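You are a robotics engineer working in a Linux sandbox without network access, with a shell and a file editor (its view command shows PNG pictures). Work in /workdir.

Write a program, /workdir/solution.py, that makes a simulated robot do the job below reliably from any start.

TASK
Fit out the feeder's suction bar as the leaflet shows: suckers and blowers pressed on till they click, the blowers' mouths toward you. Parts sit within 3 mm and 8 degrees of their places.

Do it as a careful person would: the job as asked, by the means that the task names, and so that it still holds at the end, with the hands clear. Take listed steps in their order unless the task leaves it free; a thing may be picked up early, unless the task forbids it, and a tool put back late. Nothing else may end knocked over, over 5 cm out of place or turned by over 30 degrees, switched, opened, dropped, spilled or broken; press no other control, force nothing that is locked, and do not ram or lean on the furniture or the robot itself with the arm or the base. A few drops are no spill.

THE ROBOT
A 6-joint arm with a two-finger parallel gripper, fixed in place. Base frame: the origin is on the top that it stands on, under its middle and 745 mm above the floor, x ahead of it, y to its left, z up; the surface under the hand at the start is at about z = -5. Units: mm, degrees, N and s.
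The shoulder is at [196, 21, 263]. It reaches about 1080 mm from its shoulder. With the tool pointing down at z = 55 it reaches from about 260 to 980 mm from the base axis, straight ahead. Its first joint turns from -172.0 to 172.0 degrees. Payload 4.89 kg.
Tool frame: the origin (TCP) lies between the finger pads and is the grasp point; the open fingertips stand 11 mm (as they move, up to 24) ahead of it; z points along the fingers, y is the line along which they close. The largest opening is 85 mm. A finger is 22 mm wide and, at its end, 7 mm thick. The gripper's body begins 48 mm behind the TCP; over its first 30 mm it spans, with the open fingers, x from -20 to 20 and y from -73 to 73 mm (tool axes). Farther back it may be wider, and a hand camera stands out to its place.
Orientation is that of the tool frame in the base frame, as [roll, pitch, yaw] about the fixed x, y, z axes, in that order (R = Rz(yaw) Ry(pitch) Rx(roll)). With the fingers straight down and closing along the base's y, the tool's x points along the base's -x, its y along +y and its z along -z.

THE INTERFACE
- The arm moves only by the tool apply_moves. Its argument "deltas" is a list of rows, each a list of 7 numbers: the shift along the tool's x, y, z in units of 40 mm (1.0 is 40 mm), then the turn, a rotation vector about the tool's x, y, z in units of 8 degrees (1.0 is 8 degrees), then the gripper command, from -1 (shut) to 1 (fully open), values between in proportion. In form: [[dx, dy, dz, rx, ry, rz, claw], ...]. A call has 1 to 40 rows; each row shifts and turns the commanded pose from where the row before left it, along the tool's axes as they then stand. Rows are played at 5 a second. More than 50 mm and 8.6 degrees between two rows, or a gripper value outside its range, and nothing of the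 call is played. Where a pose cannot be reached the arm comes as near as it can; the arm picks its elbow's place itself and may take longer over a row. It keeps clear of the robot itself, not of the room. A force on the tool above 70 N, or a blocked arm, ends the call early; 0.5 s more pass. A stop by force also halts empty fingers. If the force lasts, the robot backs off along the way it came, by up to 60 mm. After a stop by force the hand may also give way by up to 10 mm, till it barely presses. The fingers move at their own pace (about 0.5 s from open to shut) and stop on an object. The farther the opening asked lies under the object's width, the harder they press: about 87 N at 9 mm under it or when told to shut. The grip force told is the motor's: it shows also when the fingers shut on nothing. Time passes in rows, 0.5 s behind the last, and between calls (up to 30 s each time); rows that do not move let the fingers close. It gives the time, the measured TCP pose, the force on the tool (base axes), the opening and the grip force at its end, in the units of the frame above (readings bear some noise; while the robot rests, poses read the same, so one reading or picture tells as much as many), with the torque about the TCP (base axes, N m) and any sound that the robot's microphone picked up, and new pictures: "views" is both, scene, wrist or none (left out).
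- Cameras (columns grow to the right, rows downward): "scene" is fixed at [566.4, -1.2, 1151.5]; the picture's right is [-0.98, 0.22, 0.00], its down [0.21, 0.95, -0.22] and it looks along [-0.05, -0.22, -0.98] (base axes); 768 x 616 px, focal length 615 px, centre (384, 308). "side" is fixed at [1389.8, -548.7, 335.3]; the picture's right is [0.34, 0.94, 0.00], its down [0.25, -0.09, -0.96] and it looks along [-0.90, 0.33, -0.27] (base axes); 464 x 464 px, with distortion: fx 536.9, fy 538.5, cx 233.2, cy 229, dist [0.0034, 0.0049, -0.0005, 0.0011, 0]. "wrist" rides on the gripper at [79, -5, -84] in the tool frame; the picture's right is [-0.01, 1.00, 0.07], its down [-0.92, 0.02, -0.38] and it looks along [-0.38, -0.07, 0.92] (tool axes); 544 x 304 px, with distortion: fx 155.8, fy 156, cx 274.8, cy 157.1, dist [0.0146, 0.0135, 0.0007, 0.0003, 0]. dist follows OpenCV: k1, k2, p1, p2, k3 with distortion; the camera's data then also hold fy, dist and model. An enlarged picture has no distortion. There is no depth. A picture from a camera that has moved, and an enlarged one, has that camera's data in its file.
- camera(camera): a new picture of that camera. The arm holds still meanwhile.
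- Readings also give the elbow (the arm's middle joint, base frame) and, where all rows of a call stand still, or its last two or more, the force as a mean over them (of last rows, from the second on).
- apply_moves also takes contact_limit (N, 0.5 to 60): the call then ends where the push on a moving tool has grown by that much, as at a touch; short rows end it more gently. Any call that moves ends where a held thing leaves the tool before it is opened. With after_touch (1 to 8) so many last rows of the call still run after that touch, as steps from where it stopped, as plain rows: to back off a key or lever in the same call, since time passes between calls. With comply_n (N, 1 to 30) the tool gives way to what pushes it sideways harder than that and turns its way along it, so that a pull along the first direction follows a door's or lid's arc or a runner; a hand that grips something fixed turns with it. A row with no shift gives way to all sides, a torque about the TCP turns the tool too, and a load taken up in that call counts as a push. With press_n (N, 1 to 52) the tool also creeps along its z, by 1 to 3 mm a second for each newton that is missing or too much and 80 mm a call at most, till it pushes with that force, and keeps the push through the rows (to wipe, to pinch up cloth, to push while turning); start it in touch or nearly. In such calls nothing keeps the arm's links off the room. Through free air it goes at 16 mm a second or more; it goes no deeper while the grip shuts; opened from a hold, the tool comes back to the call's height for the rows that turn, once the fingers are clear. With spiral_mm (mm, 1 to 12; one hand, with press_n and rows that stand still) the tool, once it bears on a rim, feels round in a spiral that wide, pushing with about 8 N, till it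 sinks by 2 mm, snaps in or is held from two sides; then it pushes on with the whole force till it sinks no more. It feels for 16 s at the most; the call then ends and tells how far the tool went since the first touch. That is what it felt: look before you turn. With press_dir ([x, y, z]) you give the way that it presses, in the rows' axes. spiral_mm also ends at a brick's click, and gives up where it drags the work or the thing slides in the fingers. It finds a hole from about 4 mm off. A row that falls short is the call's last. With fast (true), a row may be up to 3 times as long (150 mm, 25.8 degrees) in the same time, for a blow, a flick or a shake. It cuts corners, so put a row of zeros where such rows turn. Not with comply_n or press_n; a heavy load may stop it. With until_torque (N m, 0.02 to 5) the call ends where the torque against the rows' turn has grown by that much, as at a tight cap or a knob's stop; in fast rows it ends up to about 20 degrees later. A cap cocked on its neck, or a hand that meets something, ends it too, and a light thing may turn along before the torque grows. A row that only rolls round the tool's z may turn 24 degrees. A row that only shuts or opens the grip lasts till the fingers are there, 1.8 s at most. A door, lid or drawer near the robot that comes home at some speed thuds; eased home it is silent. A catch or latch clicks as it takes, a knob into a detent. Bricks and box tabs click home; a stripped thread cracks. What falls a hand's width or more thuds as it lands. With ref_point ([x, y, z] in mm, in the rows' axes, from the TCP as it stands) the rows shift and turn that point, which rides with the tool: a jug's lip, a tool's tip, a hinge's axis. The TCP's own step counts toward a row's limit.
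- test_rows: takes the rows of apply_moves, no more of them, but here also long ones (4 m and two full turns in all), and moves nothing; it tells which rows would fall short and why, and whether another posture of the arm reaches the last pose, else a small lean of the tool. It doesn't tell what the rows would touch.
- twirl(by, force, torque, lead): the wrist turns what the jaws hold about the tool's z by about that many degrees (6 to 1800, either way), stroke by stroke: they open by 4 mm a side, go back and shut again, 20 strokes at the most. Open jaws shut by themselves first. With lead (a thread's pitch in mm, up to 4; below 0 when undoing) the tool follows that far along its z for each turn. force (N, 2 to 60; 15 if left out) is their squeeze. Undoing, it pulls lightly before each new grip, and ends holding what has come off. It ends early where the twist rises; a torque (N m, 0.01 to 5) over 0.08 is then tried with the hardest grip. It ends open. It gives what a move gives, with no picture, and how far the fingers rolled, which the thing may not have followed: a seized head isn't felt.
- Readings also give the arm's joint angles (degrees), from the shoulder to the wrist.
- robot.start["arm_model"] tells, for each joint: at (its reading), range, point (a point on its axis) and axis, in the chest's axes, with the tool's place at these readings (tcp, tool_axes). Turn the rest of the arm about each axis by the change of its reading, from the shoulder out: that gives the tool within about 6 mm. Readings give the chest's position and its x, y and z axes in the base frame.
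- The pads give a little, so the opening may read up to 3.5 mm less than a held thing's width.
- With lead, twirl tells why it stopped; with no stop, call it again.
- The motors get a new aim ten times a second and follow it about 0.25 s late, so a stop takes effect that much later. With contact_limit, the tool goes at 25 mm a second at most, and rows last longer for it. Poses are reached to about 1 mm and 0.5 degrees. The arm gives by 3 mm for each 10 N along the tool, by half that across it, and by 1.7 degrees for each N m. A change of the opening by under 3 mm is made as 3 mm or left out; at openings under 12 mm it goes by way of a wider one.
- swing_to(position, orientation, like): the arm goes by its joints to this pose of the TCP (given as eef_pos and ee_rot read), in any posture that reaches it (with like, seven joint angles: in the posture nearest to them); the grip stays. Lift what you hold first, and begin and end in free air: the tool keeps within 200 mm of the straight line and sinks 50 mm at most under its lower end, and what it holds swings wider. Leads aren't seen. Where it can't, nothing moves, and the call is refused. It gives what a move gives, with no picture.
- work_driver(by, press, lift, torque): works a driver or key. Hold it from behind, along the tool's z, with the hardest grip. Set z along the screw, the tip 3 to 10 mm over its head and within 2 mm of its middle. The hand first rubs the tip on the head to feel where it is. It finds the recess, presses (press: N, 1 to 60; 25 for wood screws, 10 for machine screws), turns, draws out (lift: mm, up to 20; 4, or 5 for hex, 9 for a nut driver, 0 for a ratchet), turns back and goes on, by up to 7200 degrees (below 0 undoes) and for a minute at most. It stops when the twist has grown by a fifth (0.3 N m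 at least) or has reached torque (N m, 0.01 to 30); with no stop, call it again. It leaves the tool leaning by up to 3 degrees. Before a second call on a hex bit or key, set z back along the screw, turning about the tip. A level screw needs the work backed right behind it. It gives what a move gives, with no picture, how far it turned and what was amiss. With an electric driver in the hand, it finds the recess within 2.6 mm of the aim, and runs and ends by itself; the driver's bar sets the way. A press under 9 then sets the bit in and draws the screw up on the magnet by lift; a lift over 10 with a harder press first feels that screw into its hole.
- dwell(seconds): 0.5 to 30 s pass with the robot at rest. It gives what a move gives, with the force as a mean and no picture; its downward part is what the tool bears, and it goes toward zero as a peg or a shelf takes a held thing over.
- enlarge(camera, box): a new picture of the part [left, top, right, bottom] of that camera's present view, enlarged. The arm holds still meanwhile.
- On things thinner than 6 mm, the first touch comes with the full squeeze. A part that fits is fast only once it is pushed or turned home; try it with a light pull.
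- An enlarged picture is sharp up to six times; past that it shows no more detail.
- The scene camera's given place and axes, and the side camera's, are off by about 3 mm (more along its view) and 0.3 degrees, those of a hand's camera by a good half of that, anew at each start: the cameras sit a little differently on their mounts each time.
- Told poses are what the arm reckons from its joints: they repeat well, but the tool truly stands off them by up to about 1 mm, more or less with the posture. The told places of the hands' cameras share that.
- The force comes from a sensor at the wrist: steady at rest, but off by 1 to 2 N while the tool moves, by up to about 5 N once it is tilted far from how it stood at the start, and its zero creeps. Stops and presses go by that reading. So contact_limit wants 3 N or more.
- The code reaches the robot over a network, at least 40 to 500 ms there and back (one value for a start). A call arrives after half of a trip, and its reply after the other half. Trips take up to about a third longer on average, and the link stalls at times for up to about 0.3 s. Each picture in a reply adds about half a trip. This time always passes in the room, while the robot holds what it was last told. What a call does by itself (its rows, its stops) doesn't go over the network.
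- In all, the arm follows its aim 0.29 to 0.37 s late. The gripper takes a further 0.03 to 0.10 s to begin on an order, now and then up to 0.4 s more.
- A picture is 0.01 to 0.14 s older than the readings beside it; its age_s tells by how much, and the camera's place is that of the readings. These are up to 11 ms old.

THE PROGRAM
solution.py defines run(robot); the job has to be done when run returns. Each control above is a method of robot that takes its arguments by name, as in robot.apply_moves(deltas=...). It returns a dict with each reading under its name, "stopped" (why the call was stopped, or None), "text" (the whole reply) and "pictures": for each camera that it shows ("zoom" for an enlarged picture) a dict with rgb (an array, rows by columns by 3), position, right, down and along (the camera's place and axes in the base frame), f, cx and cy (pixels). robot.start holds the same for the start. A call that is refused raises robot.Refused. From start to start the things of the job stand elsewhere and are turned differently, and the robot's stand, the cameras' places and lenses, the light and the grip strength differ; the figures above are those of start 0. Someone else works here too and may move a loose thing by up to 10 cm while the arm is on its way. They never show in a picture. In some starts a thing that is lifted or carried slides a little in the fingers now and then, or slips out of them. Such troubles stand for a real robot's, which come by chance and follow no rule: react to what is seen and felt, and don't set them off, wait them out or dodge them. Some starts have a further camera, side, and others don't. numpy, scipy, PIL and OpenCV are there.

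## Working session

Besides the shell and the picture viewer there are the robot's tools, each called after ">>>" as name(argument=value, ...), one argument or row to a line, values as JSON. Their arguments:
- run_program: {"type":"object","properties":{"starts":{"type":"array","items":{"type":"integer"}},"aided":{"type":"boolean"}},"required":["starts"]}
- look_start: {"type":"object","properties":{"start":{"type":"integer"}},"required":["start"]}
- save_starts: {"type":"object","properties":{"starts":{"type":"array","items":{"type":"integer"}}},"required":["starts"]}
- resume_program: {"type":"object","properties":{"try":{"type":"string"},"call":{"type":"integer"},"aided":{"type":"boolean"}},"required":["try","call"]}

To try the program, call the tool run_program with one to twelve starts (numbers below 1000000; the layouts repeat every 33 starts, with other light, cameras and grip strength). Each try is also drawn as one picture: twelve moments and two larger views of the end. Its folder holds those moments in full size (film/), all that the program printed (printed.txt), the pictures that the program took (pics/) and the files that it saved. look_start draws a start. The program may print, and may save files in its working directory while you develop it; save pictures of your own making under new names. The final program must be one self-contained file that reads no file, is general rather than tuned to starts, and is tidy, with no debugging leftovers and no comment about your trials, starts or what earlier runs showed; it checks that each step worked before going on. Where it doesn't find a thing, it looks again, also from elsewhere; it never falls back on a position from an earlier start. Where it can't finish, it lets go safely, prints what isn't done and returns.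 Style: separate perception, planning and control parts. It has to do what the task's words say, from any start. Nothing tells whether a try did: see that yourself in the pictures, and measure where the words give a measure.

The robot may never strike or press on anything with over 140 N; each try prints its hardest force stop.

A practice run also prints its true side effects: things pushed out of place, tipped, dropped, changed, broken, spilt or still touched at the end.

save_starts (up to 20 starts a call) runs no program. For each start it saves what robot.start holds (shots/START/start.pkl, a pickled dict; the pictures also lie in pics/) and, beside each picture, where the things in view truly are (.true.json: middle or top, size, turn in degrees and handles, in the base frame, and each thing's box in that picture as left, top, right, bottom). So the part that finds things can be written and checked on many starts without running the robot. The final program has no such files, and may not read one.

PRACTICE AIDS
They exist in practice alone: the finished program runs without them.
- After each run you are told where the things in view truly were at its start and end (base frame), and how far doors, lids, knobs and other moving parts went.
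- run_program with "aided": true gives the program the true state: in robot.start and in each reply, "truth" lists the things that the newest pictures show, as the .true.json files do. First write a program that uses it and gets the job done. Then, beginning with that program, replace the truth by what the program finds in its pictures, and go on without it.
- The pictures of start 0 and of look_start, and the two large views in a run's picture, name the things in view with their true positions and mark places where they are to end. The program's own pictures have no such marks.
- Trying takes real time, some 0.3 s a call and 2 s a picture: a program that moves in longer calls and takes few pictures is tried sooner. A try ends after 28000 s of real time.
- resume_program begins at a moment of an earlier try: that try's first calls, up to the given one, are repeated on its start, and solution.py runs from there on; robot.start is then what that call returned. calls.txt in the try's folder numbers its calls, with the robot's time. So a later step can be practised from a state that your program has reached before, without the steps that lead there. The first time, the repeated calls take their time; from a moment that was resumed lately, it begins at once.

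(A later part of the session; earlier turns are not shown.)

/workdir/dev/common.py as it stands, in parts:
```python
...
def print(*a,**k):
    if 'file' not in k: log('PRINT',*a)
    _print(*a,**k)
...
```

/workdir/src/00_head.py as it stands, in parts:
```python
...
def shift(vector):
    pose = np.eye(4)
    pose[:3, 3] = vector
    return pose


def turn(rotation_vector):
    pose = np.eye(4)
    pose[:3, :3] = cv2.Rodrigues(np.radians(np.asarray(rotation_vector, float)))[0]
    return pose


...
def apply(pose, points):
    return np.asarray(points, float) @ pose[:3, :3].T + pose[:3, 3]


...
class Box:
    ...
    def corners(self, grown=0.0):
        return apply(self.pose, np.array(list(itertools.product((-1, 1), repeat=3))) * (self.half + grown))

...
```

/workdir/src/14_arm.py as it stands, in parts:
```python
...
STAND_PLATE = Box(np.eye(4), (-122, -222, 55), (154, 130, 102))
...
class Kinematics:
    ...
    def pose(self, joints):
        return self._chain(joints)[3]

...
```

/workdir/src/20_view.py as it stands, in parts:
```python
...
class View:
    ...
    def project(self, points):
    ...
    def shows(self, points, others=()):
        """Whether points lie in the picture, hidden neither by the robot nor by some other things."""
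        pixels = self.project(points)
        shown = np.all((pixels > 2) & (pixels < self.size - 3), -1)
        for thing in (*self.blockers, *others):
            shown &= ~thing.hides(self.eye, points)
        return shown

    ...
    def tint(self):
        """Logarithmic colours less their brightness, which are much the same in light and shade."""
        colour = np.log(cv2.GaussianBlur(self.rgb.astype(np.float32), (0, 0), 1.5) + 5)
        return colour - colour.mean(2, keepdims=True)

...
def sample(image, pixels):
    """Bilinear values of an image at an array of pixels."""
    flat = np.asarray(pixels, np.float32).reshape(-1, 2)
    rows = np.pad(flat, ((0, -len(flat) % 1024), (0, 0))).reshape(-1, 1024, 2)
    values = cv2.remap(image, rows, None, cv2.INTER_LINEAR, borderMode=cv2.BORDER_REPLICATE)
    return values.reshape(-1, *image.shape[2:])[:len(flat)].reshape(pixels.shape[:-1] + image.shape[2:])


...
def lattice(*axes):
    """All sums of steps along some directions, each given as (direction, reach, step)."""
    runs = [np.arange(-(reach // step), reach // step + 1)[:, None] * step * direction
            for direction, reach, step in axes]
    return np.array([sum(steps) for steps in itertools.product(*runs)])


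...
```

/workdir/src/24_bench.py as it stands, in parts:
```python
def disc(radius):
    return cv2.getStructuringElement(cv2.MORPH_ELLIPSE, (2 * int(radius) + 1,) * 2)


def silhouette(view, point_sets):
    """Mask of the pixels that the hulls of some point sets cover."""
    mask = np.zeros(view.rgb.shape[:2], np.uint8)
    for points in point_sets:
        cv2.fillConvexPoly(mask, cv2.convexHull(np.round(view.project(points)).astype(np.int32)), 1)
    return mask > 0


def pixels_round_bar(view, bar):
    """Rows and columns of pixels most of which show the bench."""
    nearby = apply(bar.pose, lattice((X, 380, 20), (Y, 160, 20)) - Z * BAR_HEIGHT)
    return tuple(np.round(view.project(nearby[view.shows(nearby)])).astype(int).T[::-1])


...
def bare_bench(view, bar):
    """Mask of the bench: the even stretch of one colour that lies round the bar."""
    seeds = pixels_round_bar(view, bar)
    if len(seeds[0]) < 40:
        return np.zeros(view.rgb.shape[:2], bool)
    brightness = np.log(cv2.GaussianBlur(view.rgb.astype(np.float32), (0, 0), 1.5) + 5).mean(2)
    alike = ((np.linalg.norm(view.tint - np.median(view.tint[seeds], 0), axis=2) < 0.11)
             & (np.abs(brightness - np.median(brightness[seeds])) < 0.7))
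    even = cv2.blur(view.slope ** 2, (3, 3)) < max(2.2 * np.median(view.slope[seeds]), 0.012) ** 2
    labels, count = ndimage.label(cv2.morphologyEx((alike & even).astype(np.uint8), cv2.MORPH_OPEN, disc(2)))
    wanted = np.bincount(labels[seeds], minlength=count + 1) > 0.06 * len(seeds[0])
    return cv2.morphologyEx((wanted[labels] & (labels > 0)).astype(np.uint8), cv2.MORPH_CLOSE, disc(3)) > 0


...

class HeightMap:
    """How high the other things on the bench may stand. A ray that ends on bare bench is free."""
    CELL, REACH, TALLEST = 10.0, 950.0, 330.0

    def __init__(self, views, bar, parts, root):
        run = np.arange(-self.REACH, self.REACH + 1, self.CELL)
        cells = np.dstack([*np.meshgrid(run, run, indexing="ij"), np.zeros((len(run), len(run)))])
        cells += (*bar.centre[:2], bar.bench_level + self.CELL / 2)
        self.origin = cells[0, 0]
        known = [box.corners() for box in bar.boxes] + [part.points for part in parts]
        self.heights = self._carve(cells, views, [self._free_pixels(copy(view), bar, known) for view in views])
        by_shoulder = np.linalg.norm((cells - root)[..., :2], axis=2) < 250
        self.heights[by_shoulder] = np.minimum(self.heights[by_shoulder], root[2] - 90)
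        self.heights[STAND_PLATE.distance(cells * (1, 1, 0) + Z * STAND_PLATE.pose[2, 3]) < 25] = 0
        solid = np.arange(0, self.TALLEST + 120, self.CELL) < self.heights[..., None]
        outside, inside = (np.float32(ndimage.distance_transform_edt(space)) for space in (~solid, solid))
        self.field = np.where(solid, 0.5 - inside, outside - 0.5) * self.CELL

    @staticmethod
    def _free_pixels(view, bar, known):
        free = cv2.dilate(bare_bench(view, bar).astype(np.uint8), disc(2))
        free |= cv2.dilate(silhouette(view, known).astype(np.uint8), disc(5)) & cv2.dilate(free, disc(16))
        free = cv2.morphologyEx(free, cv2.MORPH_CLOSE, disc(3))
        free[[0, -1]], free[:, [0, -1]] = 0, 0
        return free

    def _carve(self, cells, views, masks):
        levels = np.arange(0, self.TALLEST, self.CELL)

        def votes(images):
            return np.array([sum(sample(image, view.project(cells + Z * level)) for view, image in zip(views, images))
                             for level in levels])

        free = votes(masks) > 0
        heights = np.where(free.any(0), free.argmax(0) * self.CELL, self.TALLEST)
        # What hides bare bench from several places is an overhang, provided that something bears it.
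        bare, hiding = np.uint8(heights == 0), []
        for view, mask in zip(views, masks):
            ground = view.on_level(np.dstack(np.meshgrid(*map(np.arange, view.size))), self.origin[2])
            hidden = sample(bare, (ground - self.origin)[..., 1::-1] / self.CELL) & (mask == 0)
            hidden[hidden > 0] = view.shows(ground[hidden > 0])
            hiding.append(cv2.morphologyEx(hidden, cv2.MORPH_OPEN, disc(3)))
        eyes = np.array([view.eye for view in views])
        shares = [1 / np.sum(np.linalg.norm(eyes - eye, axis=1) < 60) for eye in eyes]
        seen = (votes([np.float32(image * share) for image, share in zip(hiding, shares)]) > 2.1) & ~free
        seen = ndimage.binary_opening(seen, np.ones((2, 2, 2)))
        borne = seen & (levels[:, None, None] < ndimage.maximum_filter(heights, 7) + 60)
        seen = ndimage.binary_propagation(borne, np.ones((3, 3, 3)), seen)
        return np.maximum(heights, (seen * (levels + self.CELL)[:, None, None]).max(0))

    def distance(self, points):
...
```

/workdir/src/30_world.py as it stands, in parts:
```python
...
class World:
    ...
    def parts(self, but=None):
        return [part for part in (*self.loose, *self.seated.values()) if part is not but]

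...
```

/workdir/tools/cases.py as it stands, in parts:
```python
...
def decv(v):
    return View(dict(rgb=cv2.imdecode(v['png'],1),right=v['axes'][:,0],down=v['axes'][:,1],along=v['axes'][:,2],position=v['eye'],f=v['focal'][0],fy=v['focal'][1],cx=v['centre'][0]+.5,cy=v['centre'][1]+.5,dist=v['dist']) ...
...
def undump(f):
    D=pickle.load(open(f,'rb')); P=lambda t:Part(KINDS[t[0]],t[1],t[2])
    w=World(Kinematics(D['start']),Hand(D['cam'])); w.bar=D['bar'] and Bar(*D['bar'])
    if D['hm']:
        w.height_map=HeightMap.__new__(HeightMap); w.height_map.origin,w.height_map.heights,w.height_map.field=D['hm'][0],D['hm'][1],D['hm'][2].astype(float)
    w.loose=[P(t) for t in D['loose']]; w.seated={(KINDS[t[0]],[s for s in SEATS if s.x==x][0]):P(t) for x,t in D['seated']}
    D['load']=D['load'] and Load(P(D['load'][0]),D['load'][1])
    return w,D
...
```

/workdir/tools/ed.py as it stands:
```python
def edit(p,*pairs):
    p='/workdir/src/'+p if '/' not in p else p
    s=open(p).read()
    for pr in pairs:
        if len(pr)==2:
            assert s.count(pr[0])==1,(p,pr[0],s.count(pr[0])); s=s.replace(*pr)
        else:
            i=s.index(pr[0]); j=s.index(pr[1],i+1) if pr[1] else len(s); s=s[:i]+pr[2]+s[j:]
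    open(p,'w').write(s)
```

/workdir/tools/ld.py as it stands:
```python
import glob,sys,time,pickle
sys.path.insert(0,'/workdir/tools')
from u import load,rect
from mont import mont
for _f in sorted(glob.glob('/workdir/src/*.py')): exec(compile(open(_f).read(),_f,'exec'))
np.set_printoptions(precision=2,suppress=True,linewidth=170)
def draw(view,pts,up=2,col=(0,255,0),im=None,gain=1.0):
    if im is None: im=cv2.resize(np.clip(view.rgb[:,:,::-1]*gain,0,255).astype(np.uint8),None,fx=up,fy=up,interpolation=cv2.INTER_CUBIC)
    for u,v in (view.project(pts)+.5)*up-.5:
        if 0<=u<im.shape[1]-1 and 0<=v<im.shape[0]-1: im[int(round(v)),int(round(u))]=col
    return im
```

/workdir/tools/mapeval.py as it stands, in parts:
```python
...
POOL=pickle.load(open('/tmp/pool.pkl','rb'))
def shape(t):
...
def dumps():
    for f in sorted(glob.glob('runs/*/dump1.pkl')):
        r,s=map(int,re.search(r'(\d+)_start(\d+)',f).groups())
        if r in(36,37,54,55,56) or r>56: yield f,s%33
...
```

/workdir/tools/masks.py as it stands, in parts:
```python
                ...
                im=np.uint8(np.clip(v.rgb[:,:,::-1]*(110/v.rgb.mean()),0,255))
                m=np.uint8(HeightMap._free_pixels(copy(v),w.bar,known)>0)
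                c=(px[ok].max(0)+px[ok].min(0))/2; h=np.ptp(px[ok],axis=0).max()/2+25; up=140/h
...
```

View /tmp/m.png

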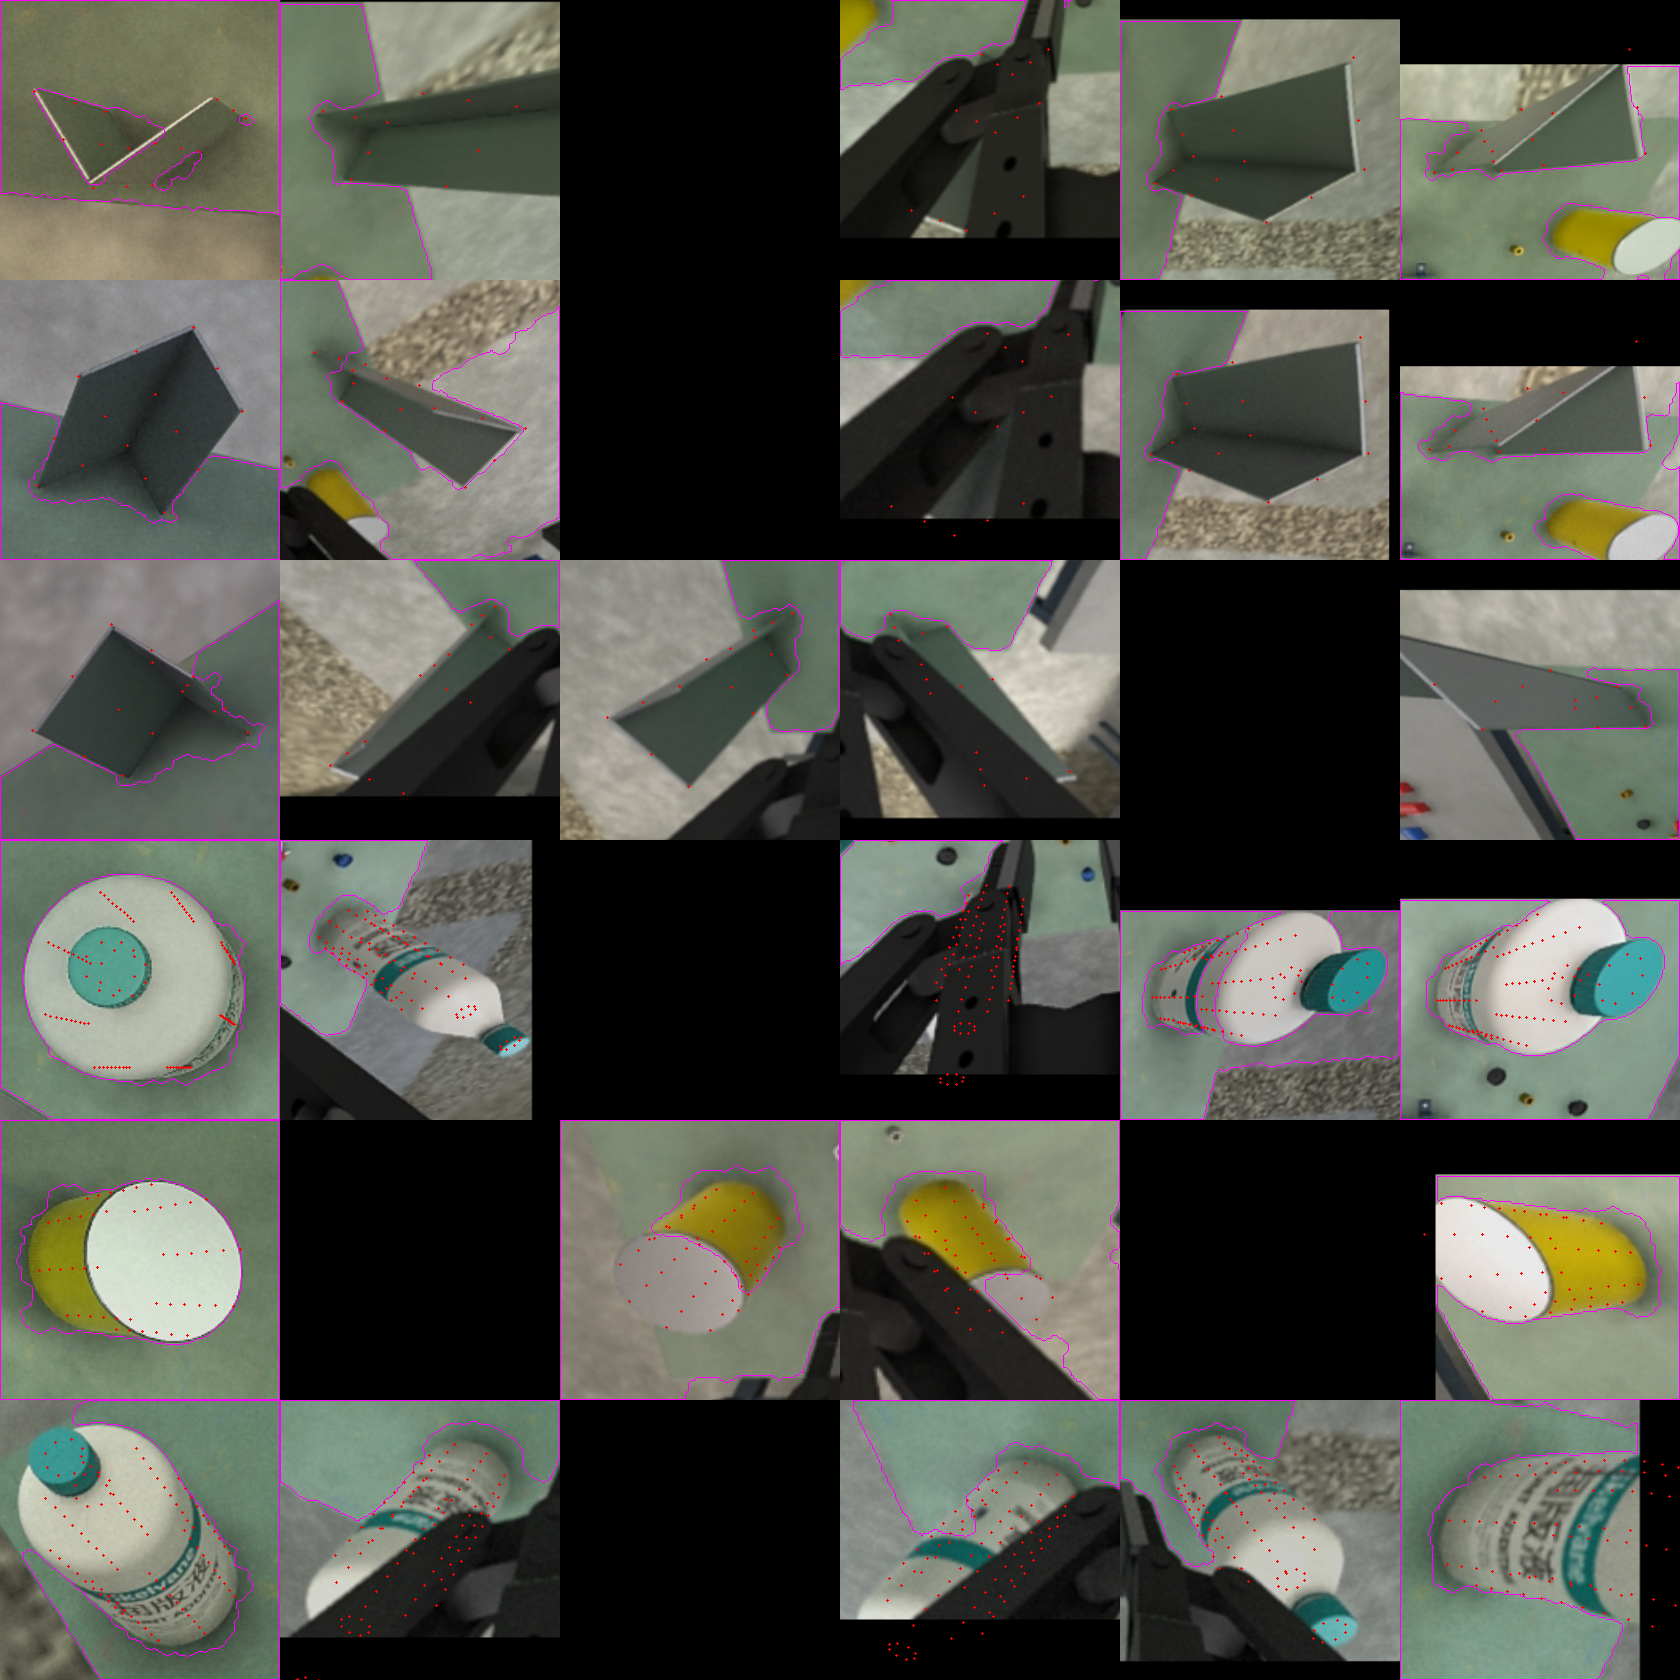

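```bash
cd /workdir; export OMP_NUM_THREADS=1; cat > /tmp/a.py <<'E'
__name__='x'
exec(open('/workdir/tools/mapeval.py').read())
for f,l in dumps():
    w,D=undump(f)
    if 'views' not in D or '03' in f[:8]: continue
    s=f.split('/')[1]
    for ks in((1,),(5,6,7,8,9)):
        R=[]
        for k in ks:
            if k>=len(D['views']): continue
            v=decv(D['views'][k]); seeds=pixels_round_bar(v,w.bar)
            if len(seeds[0])<40: continue
            t=np.median(v.tint[seeds],0); d=np.linalg.norm(v.tint[seeds]-t,axis=1)
            sp=apply(w.bar.pose,lattice((X,120,20),(Y,20,10))+(0,340,60)); sp=sp[v.shows(sp)]
            lf=np.linalg.norm(np.median(sample(v.tint,v.project(sp)),0)-t) if len(sp)>20 else np.nan
            sp=apply(w.bar.pose,lattice((X,130,5),(Y,6,3))); sp=sp[v.shows(sp)]
            br=np.linalg.norm(np.median(sample(v.tint,v.project(sp)),0)-t) if len(sp)>20 else np.nan
            R.append([np.median(d),np.percentile(d,75),lf,br])
        s+='  '+str(np.nanmedian(R,0)*1000)
    print(s)
E
python3 /tmp/a.py 2>/dev/null
```

```text
054_start43  [ 13.  27. 141. 158.]  [ 15.  26. 124. 141.]
054_start66  [ 11.  23. 118. 103.]  [11. 20. 89. 80.]
054_start69  [ 16.  25. 138. 139.]  [ 19.  37. 146. 149.]
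054_start70  [ 10.  21. 108.  95.]  [14. 35. 98. 86.]
054_start71  [ 11.  19. 100. 114.]  [ 14.  28. 102. 109.]
054_start72  [ 12.  20.  nan 157.]  [ 18.  29. 159. 182.]
054_start73  [ 11.  20. 119. 111.]  [ 16.  27. 126. 121.]
054_start74  [ 11.  21.  nan 110.]  [ 11.  25. 105.  85.]
054_start75  [ 10.  22.  99. 116.]  [ 12.  49.  75. 113.]
054_start76  [ 11.  18. 106.  nan]  [ 12.  23.  85. 111.]
054_start77  [ 12.  22. 150. 147.]  [ 14.  31. 135. 135.]
054_start78  [ 13.  23.  nan 127.]  [ 15.  28.  95. 104.]
055_start100  [ 13.  23. 104. 105.]  [ 12.  21. 104. 105.]
055_start101  [ 8. 14. 90. 85.]  [10. 17. 82. 87.]
055_start102  [ 10.  17. 108.  88.]  [ 10.  18. 101.  87.]
055_start43  [ 13.  27. 141. 158.]  [ 15.  25. 124. 140.]
055_start78  [ 13.  24.  nan 127.]  [ 15.  29.  96. 104.]
055_start79  [ 11.  22. 118. 120.]  [ 13.  26.  97. 157.]
055_start80  [ 11.  21. 139. 130.]  [ 13.  25. 129. 122.]
055_start81  [ 11.  18. 130.  nan]  [ 15.  28. 125. 112.]
055_start82  [ 13.  20.  nan 119.]  [ 13.  26.  93. 145.]
055_start83  [ 13.  25. 124. 127.]  [ 15.  28. 125. 125.]
055_start84  [ 7. 14. 92. 97.]  [  8.  16. 102. 100.]
055_start85  [ 16.  31.  96. 116.]  [ 20.  38.  98. 127.]
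056_start132  [  8.  15. 111. 110.]  [ 11.  21. 109.  95.]
056_start134  [ 13.  26. 151. 139.]  [ 15.  27. 153. 144.]
056_start138  [ 11.  18. 102.  95.]  [ 12.  21.  87. 144.]
056_start144  [ 11.  23. 118.  nan]  [ 16.  37. 137. 132.]
056_start145  [ 18.  31. 143. 162.]  [ 19.  35. 123. 125.]
056_start151  [ 13.  25. 111. 111.]  [ 14.  30. 108.  97.]
056_start165  [ 11.  20. 125. 106.]  [ 11.  20. 111.  89.]
056_start171  [  9.  17. 117. 103.]  [ 13.  22. 120. 123.]
056_start177  [  9.  17. 104.  97.]  [14. 25. 66. 91.]
056_start184  [ 18.  31. 122. 137.]  [ 22.  43. 114. 142.]
056_start217  [ 13.  23. 123. 118.]  [ 14.  29. 121. 113.]
056_start250  [ 14.  26. 124. 118.]  [ 17.  36. 125. 153.]
```

```bash
cd /workdir; export OMP_NUM_THREADS=1; python3 tools/mapeval.py old | tail -1; cat > /tmp/e.py <<'E'
exec(open('/workdir/tools/ed.py').read())
edit('24_bench.py',("""    alike = ((np.linalg.norm(view.tint - np.median(view.tint[seeds], 0), axis=2) < 0.11)
             & (np.abs(brightness - np.median(brightness[seeds])) < 0.7))
""","""    unlikeness = np.linalg.norm(view.tint - np.median(view.tint[seeds], 0), axis=2)
    unlike = np.uint8(unlikeness > np.clip(4 * np.median(unlikeness[seeds]), 0.04, 0.065))
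    alike = ((unlikeness < 0.11) & (cv2.medianBlur(unlike, 7) == 0)
             & (np.abs(brightness - np.median(brightness[seeds])) < 0.7))
"""))
E
python3 /tmp/e.py; python3 tools/mapeval.py
```

```text
vol 3.7 bad 1043
036_start34 L1 vol 1.4 room 91 drier bott -1, spray powd 4 3s
036_start35 L2 vol 2.2 room 92 leather in -6, fountain a 6 3s
036_start39 L6 vol 2.0 room 90 steel pile 6, tall can w 3, drier bott 3 3s
037_start43 L10 vol 3.2 room 88 tall can w 2 3s
037_start67 L1 vol 1.4 room 92 drier bott -0, spray powd 8 3s
037_start68 L2 vol 1.3 room 92 leather in -7, fountain a 51 3s
054_start43 L10 vol 3.2 room 88 tall can w 2 3s
054_start66 L0 vol 3.5 room 92 spray bott 23 3s
054_start72 L6 vol 1.6 room 90 steel pile 7, tall can w 0, drier bott 4 3s
054_start76 L10 vol 2.2 room 89 tall can w 2 3s
054_start78 L12 vol 10.4 room 89 drier bott 11, steel pile 6 2s
055_start100 L1 vol 1.3 room 91 drier bott 0, spray powd 10 3s
055_start101 L2 vol 2.8 room 90 leather in -6, fountain a 3 3s
055_start43 L10 vol 3.2 room 88 tall can w 2 3s
055_start78 L12 vol 10.5 room 89 drier bott 11, steel pile 6 2s
055_start83 L17 vol 5.8 room 89 vacuum fla 2 3s
055_start85 L19 vol 4.8 room 91 spray bott 33, fountain a 16 3s
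056_start132 L0 vol 3.8 room 93 spray bott 12 3s
056_start134 L2 vol 1.6 room 88 leather in -5, fountain a 2 3s
056_start138 L6 vol 1.2 room 91 steel pile 90, tall can w 3, drier bott -2 3s
056_start144 L12 vol 8.0 room 91 drier bott 10, steel pile 11 3s
056_start151 L19 vol 4.8 room 91 spray bott 32, fountain a -0 3s
056_start165 L0 vol 4.7 room 92 spray bott 11 3s
056_start171 L6 vol 1.0 room 92 steel pile 71, tall can w 4, drier bott 2 3s
056_start177 L12 vol 8.8 room 90 drier bott 11, steel pile 2 3s
056_start184 L19 vol 4.3 room 91 spray bott 36, fountain a 4 2s
056_start217 L19 vol 5.4 room 90 spray bott 23, fountain a -3 3s
056_start250 L19 vol 5.5 room 90 spray bott 31, fountain a -0 2s
vol 3.9 bad 348
```

```bash
cd /workdir; export OMP_NUM_THREADS=1; python3 tools/masks.py 037_start68:fount 055_start85:spray 056_start184:spray 056_start151:spray 054_start66:spray; cat > tools/mapat.py <<'E'
__name__='x'
exec(open('/workdir/tools/mapeval.py').read())
for a in sys.argv[1:]:
    d,key=a.split(':'); l=int(d.split('start')[1])%33
    w,D=undump('runs/%s/dump1.pkl'%d); t=[t for n,t in POOL[l].items() if key in n][0]
    h=HeightMap([decv(v) for v in D['views']],w.bar,w.parts(),w.kinematics.root)
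    g=np.array([[(x,y,0) for x in range(-70,71,10)] for y in (range(-60,61,15) if key!='spray' else range(-30,31,10))],float)
    p=apply(shift(np.array(t['centre']))@turn(Z*t['yaw']),g.reshape(-1,3)); ij=np.round((p-h.origin)[:,:2]/10).astype(int)
    print(a); print('\n'.join(' '.join('%d'%x for x in r) for r in (h.heights[ij[:,0],ij[:,1]]/10).astype(int).reshape(g.shape[:2])))
E
python3 tools/mapat.py 055_start85:spray 056_start184:spray 056_start171:corner
```

```text
055_start85:spray
0 0 2 0 0 7 10 18 18 15 10 11 0 0 0
0 0 2 11 14 20 20 18 18 15 24 24 9 0 0
0 8 4 12 15 20 21 27 27 27 27 14 11 11 0
0 0 11 14 17 22 30 28 29 27 27 14 12 0 0
0 0 9 13 17 20 30 29 28 27 15 15 13 0 0
0 0 0 0 19 19 23 20 0 17 12 10 0 0 0
0 0 0 0 0 0 0 0 0 0 0 0 0 0 0
056_start184:spray
0 0 2 1 9 6 8 1 14 16 9 11 0 0 0
0 0 2 9 12 19 19 18 26 16 24 24 10 0 0
0 0 13 13 12 20 20 27 27 26 26 14 11 0 0
0 0 2 21 21 21 21 27 27 27 26 14 11 0 0
0 0 0 0 22 20 21 20 18 26 12 10 10 0 0
0 0 0 0 0 0 18 11 11 11 11 10 0 0 0
0 0 0 0 0 0 0 0 0 0 0 0 0 0 0
056_start171:corner
0 0 0 0 0 0 0 0 0 0 0 0 0 0 0
0 0 0 0 0 0 0 0 0 0 0 0 28 27 1
0 0 0 0 0 0 0 0 0 0 0 28 27 26 25
0 0 0 0 0 0 0 0 0 0 29 28 33 26 33
0 0 0 0 0 0 0 0 0 0 0 33 33 33 33
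0 0 0 0 0 0 0 0 33 33 33 33 33 33 33
0 0 11 11 0 0 0 0 0 33 33 33 33 33 33
0 0 11 11 10 9 8 0 0 33 33 33 33 33 33
0 0 0 10 10 7 7 0 0 0 0 0 33 33 33
```

View /tmp/m.png

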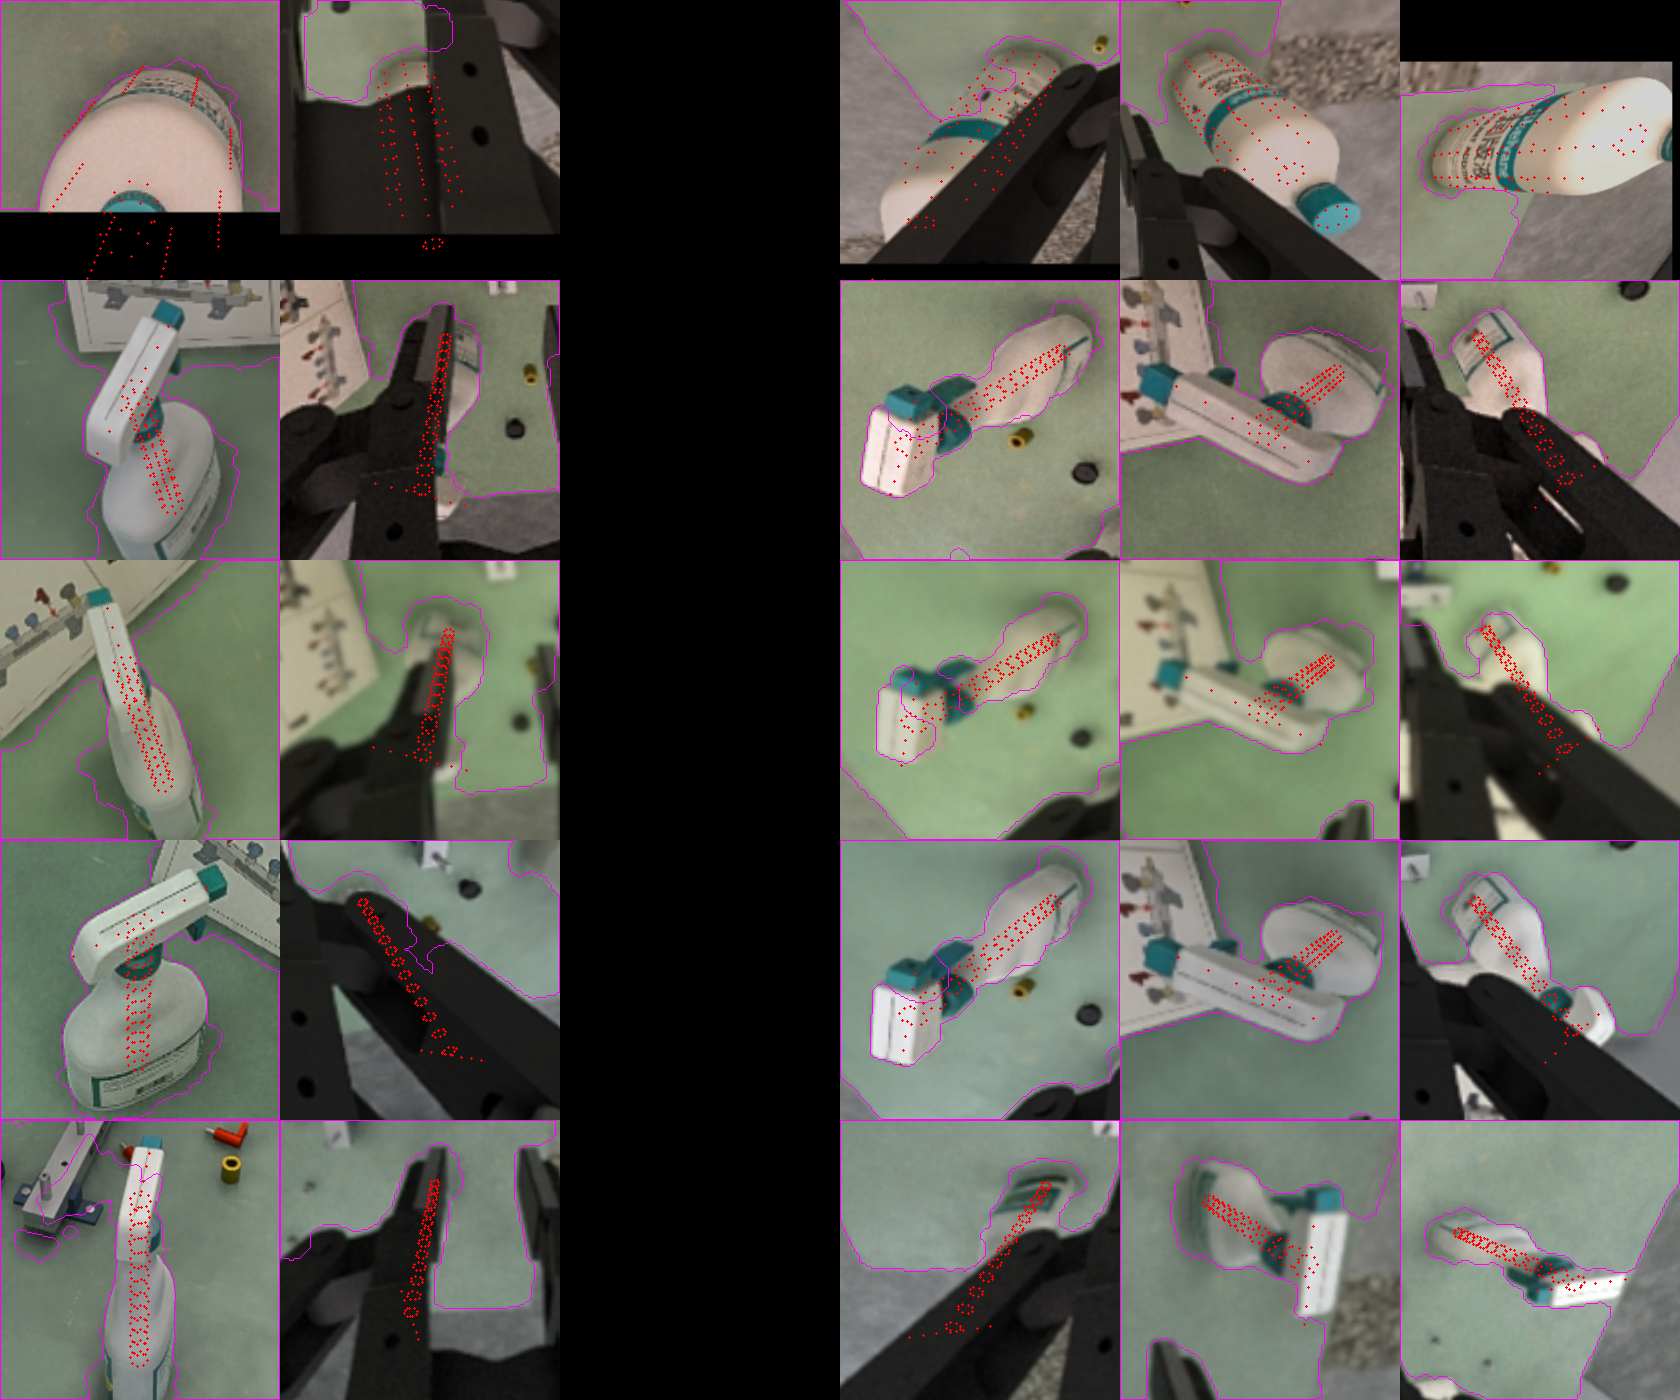

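```bash
cd /workdir; export OMP_NUM_THREADS=1; cp src/24_bench.py /tmp/24_a.py; cat > /tmp/e.py <<'E'
exec(open('/workdir/tools/ed.py').read())
edit('24_bench.py',("class HeightMap:",None,'''class HeightMap:
    """Where the other things on the bench may stand. A ray that ends on bare bench is free."""
    CELL, REACH, TALLEST, OVERHANG = 10.0, 950.0, 330.0, 50.0

    def __init__(self, views, bar, parts, root):
        run = np.arange(-self.REACH, self.REACH + 1, self.CELL)
        cells = np.dstack([*np.meshgrid(run, run, indexing="ij"), np.zeros((len(run), len(run)))])
        cells += (*bar.centre[:2], bar.bench_level + self.CELL / 2)
        self.origin = cells[0, 0]
        levels = np.arange(0, self.TALLEST, self.CELL)
        known = [box.corners() for box in bar.boxes] + [part.points for part in parts]
        free, surely_free = np.any([self._carve(copy(view), bar, known, cells, levels) for view in views], 0)
        heights = np.where(free.any(2), free.argmax(2) * self.CELL, self.TALLEST)
        by_shoulder = np.linalg.norm((cells - root)[..., :2], axis=2) < 250
        on_stand = STAND_PLATE.distance(cells * (1, 1, 0) + Z * STAND_PLATE.pose[2, 3]) < 25
        possible = ~surely_free & (levels < np.select([on_stand, by_shoulder], [0, root[2] - 90], np.inf)[..., None])
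        # Things may overhang their feet, wherever no camera has seen that they do not.
        solid = possible & (levels < heights[..., None])
        for step in range(round(self.OVERHANG / self.CELL)):
            solid = ndimage.binary_dilation(solid, ndimage.generate_binary_structure(2, 1 + step % 2)[..., None],
                                            mask=possible & (levels > 30 * (step + 2)))
        self.heights = (solid * (levels + self.CELL)).max(2)  #DEV
        solid = np.pad(solid, ((0, 0), (0, 0), (0, 12)))
        outside, inside = (np.float32(ndimage.distance_transform_edt(space)) for space in (~solid, solid))
        self.field = np.where(solid, 0.5 - inside, outside - 0.5) * self.CELL

    @staticmethod
    def _carve(view, bar, known, cells, levels):
        """Which cells at which levels one view shows to be free: at their middles, and with room to spare."""
        bare = cv2.morphologyEx(np.uint8(bare_bench(view, bar)), cv2.MORPH_CLOSE, disc(5))
        wide = cv2.dilate(bare, disc(2))
        low = wide | cv2.dilate(np.uint8(silhouette(view, known)), disc(5)) & cv2.dilate(wide, disc(16))
        low = cv2.morphologyEx(low, cv2.MORPH_CLOSE, disc(3))
        masks = np.dstack([low, wide, cv2.erode(bare, disc(1))])
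        masks[[0, -1]], masks[:, [0, -1]] = 0, 0
        low, wide, bare = np.stack([sample(masks, view.project(cells + Z * level)).T for level in levels], 1).swapaxes(1, 3)
        return np.where(levels < 50, low, wide), bare

    def distance(self, points):
        return ndimage.map_coordinates(self.field, ((points - self.origin) / self.CELL).T, order=1, mode="nearest")


'''))
E
python3 /tmp/e.py; grep -n "def sample" -A8 src/*.py; python3 tools/mapeval.py
```

```text
src/20_view.py:143:def sample(image, pixels):
src/20_view.py-144-    """Bilinear values of an image at an array of pixels."""
src/20_view.py-145-    flat = np.asarray(pixels, np.float32).reshape(-1, 2)
src/20_view.py-146-    rows = np.pad(flat, ((0, -len(flat) % 1024), (0, 0))).reshape(-1, 1024, 2)
src/20_view.py-147-    values = cv2.remap(image, rows, None, cv2.INTER_LINEAR, borderMode=cv2.BORDER_REPLICATE)
src/20_view.py-148-    return values.reshape(-1, *image.shape[2:])[:len(flat)].reshape(pixels.shape[:-1] + image.shape[2:])
src/20_view.py-149-
src/20_view.py-150-
src/20_view.py-151-def best_shift(view, pose, contour, shifts, blur):
036_start34 L1 vol 1.8 room 91 drier bott -1, spray powd 2 2s
036_start35 L2 vol 4.3 room 91 leather in -9, fountain a 1 2s
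036_start39 L6 vol 10.7 room 85 steel pile 4, tall can w -4, drier bott -1 2s
037_start43 L10 vol 11.6 room 84 tall can w -3 2s
037_start67 L1 vol 2.0 room 91 drier bott -0, spray powd 5 2s
037_start68 L2 vol 2.7 room 90 leather in -8, fountain a 41 2s
054_start43 L10 vol 11.6 room 84 tall can w -2 2s
054_start66 L0 vol 8.8 room 92 spray bott 0 2s
054_start72 L6 vol 9.4 room 86 steel pile -3, tall can w 0, drier bott 1 2s
054_start76 L10 vol 4.8 room 87 tall can w -2 2s
054_start78 L12 vol 13.9 room 88 drier bott 11, steel pile 4 2s
055_start100 L1 vol 1.5 room 91 drier bott 0, spray powd 2 2s
055_start101 L2 vol 5.7 room 87 leather in -9, fountain a -3 2s
055_start43 L10 vol 11.8 room 84 tall can w -2 2s
055_start78 L12 vol 14.4 room 88 drier bott 11, steel pile 4 2s
055_start83 L17 vol 22.1 room 89 vacuum fla 0 2s
055_start85 L19 vol 9.6 room 90 spray bott 0, fountain a 5 2s
056_start132 L0 vol 7.6 room 92 spray bott 4 2s
056_start134 L2 vol 3.4 room 89 leather in -8, fountain a 2 2s
056_start138 L6 vol 6.7 room 85 steel pile 90, tall can w -1, drier bott -2 2s
056_start144 L12 vol 13.2 room 86 drier bott 10, steel pile 1 2s
056_start151 L19 vol 9.1 room 90 spray bott -2, fountain a 3 2s
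056_start165 L0 vol 6.6 room 92 spray bott 1 2s
056_start171 L6 vol 7.2 room 85 steel pile 71, tall can w 3, drier bott -2 2s
056_start177 L12 vol 13.0 room 89 drier bott 11, steel pile 2 2s
056_start184 L19 vol 9.7 room 90 spray bott 2, fountain a 4 2s
056_start217 L19 vol 9.6 room 89 spray bott 0, fountain a -4 2s
056_start250 L19 vol 9.5 room 90 spray bott -1, fountain a -0 2s
vol 8.6 bad 189
```

```bash
cd /workdir; export OMP_NUM_THREADS=1; sed -i 's/np.uint8(HeightMap._free_pixels(copy(v),w.bar,known)>0)/np.uint8(bare_bench(copy(v),w.bar))/' tools/masks.py; cat > tools/why.py <<'E'
__name__='x'
exec(open('/workdir/tools/mapeval.py').read())
for a in sys.argv[1:]:
    d,key=a.split(':'); l=int(d.split('start')[1])%33
    w,D=undump('runs/%s/dump1.pkl'%d); t=[t for n,t in POOL[l].items() if key in n][0]
    vs=[decv(v) for v in D['views']]; h=HeightMap(vs,w.bar,w.parts(),w.kinematics.root)
    p=shape(t); dd=h.distance(p); p=p[dd>20]
    F=np.array([sample(cv2.morphologyEx(np.uint8(bare_bench(v,w.bar)),cv2.MORPH_CLOSE,disc(5)),v.project(p))*np.all((v.project(p)>0)&(v.project(p)<v.size),1) for v in vs]).T
    for q,e,f in list(zip(p,dd[dd>20],F))[:12]: print(q,round(e),np.nonzero(f)[0])
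E
python3 tools/why.py 037_start68:fount 056_start171:corner 056_start138:corner; python3 tools/masks.py 037_start68:fount 056_start171:corner 056_start138:corner
```

```text
[ 807. -607.    6.] 24 [7]
[ 807. -607.   26.] 33 [7]
[ 765. -629.   46.] 25 [7]
[ 807. -607.   46.] 41 []
[ 720. -614.   66.] 23 [7]
[ 765. -629.   66.] 40 [7]
[ 807. -607.   66.] 36 [7]
[ 765. -629.   86.] 38 [7]
[ 807. -607.   86.] 29 []
[ 765. -629.  106.] 34 [7]
[ 807. -607.  106.] 24 []
[ 765. -629.  126.] 27 []
[470. 415.   7.] 71 [5]
[470. 415. 132.] 40 []
[470. 415. 264.] 21 []
[470. 415.   7.] 90 []
[470. 415. 132.] 66 [0 1 2 3]
[470. 415. 264.] 49 [0 1 2 3]
[480. 474.   7.] 39 [1 2 3]
[480. 474. 132.] 21 [0 1 2 3]
```

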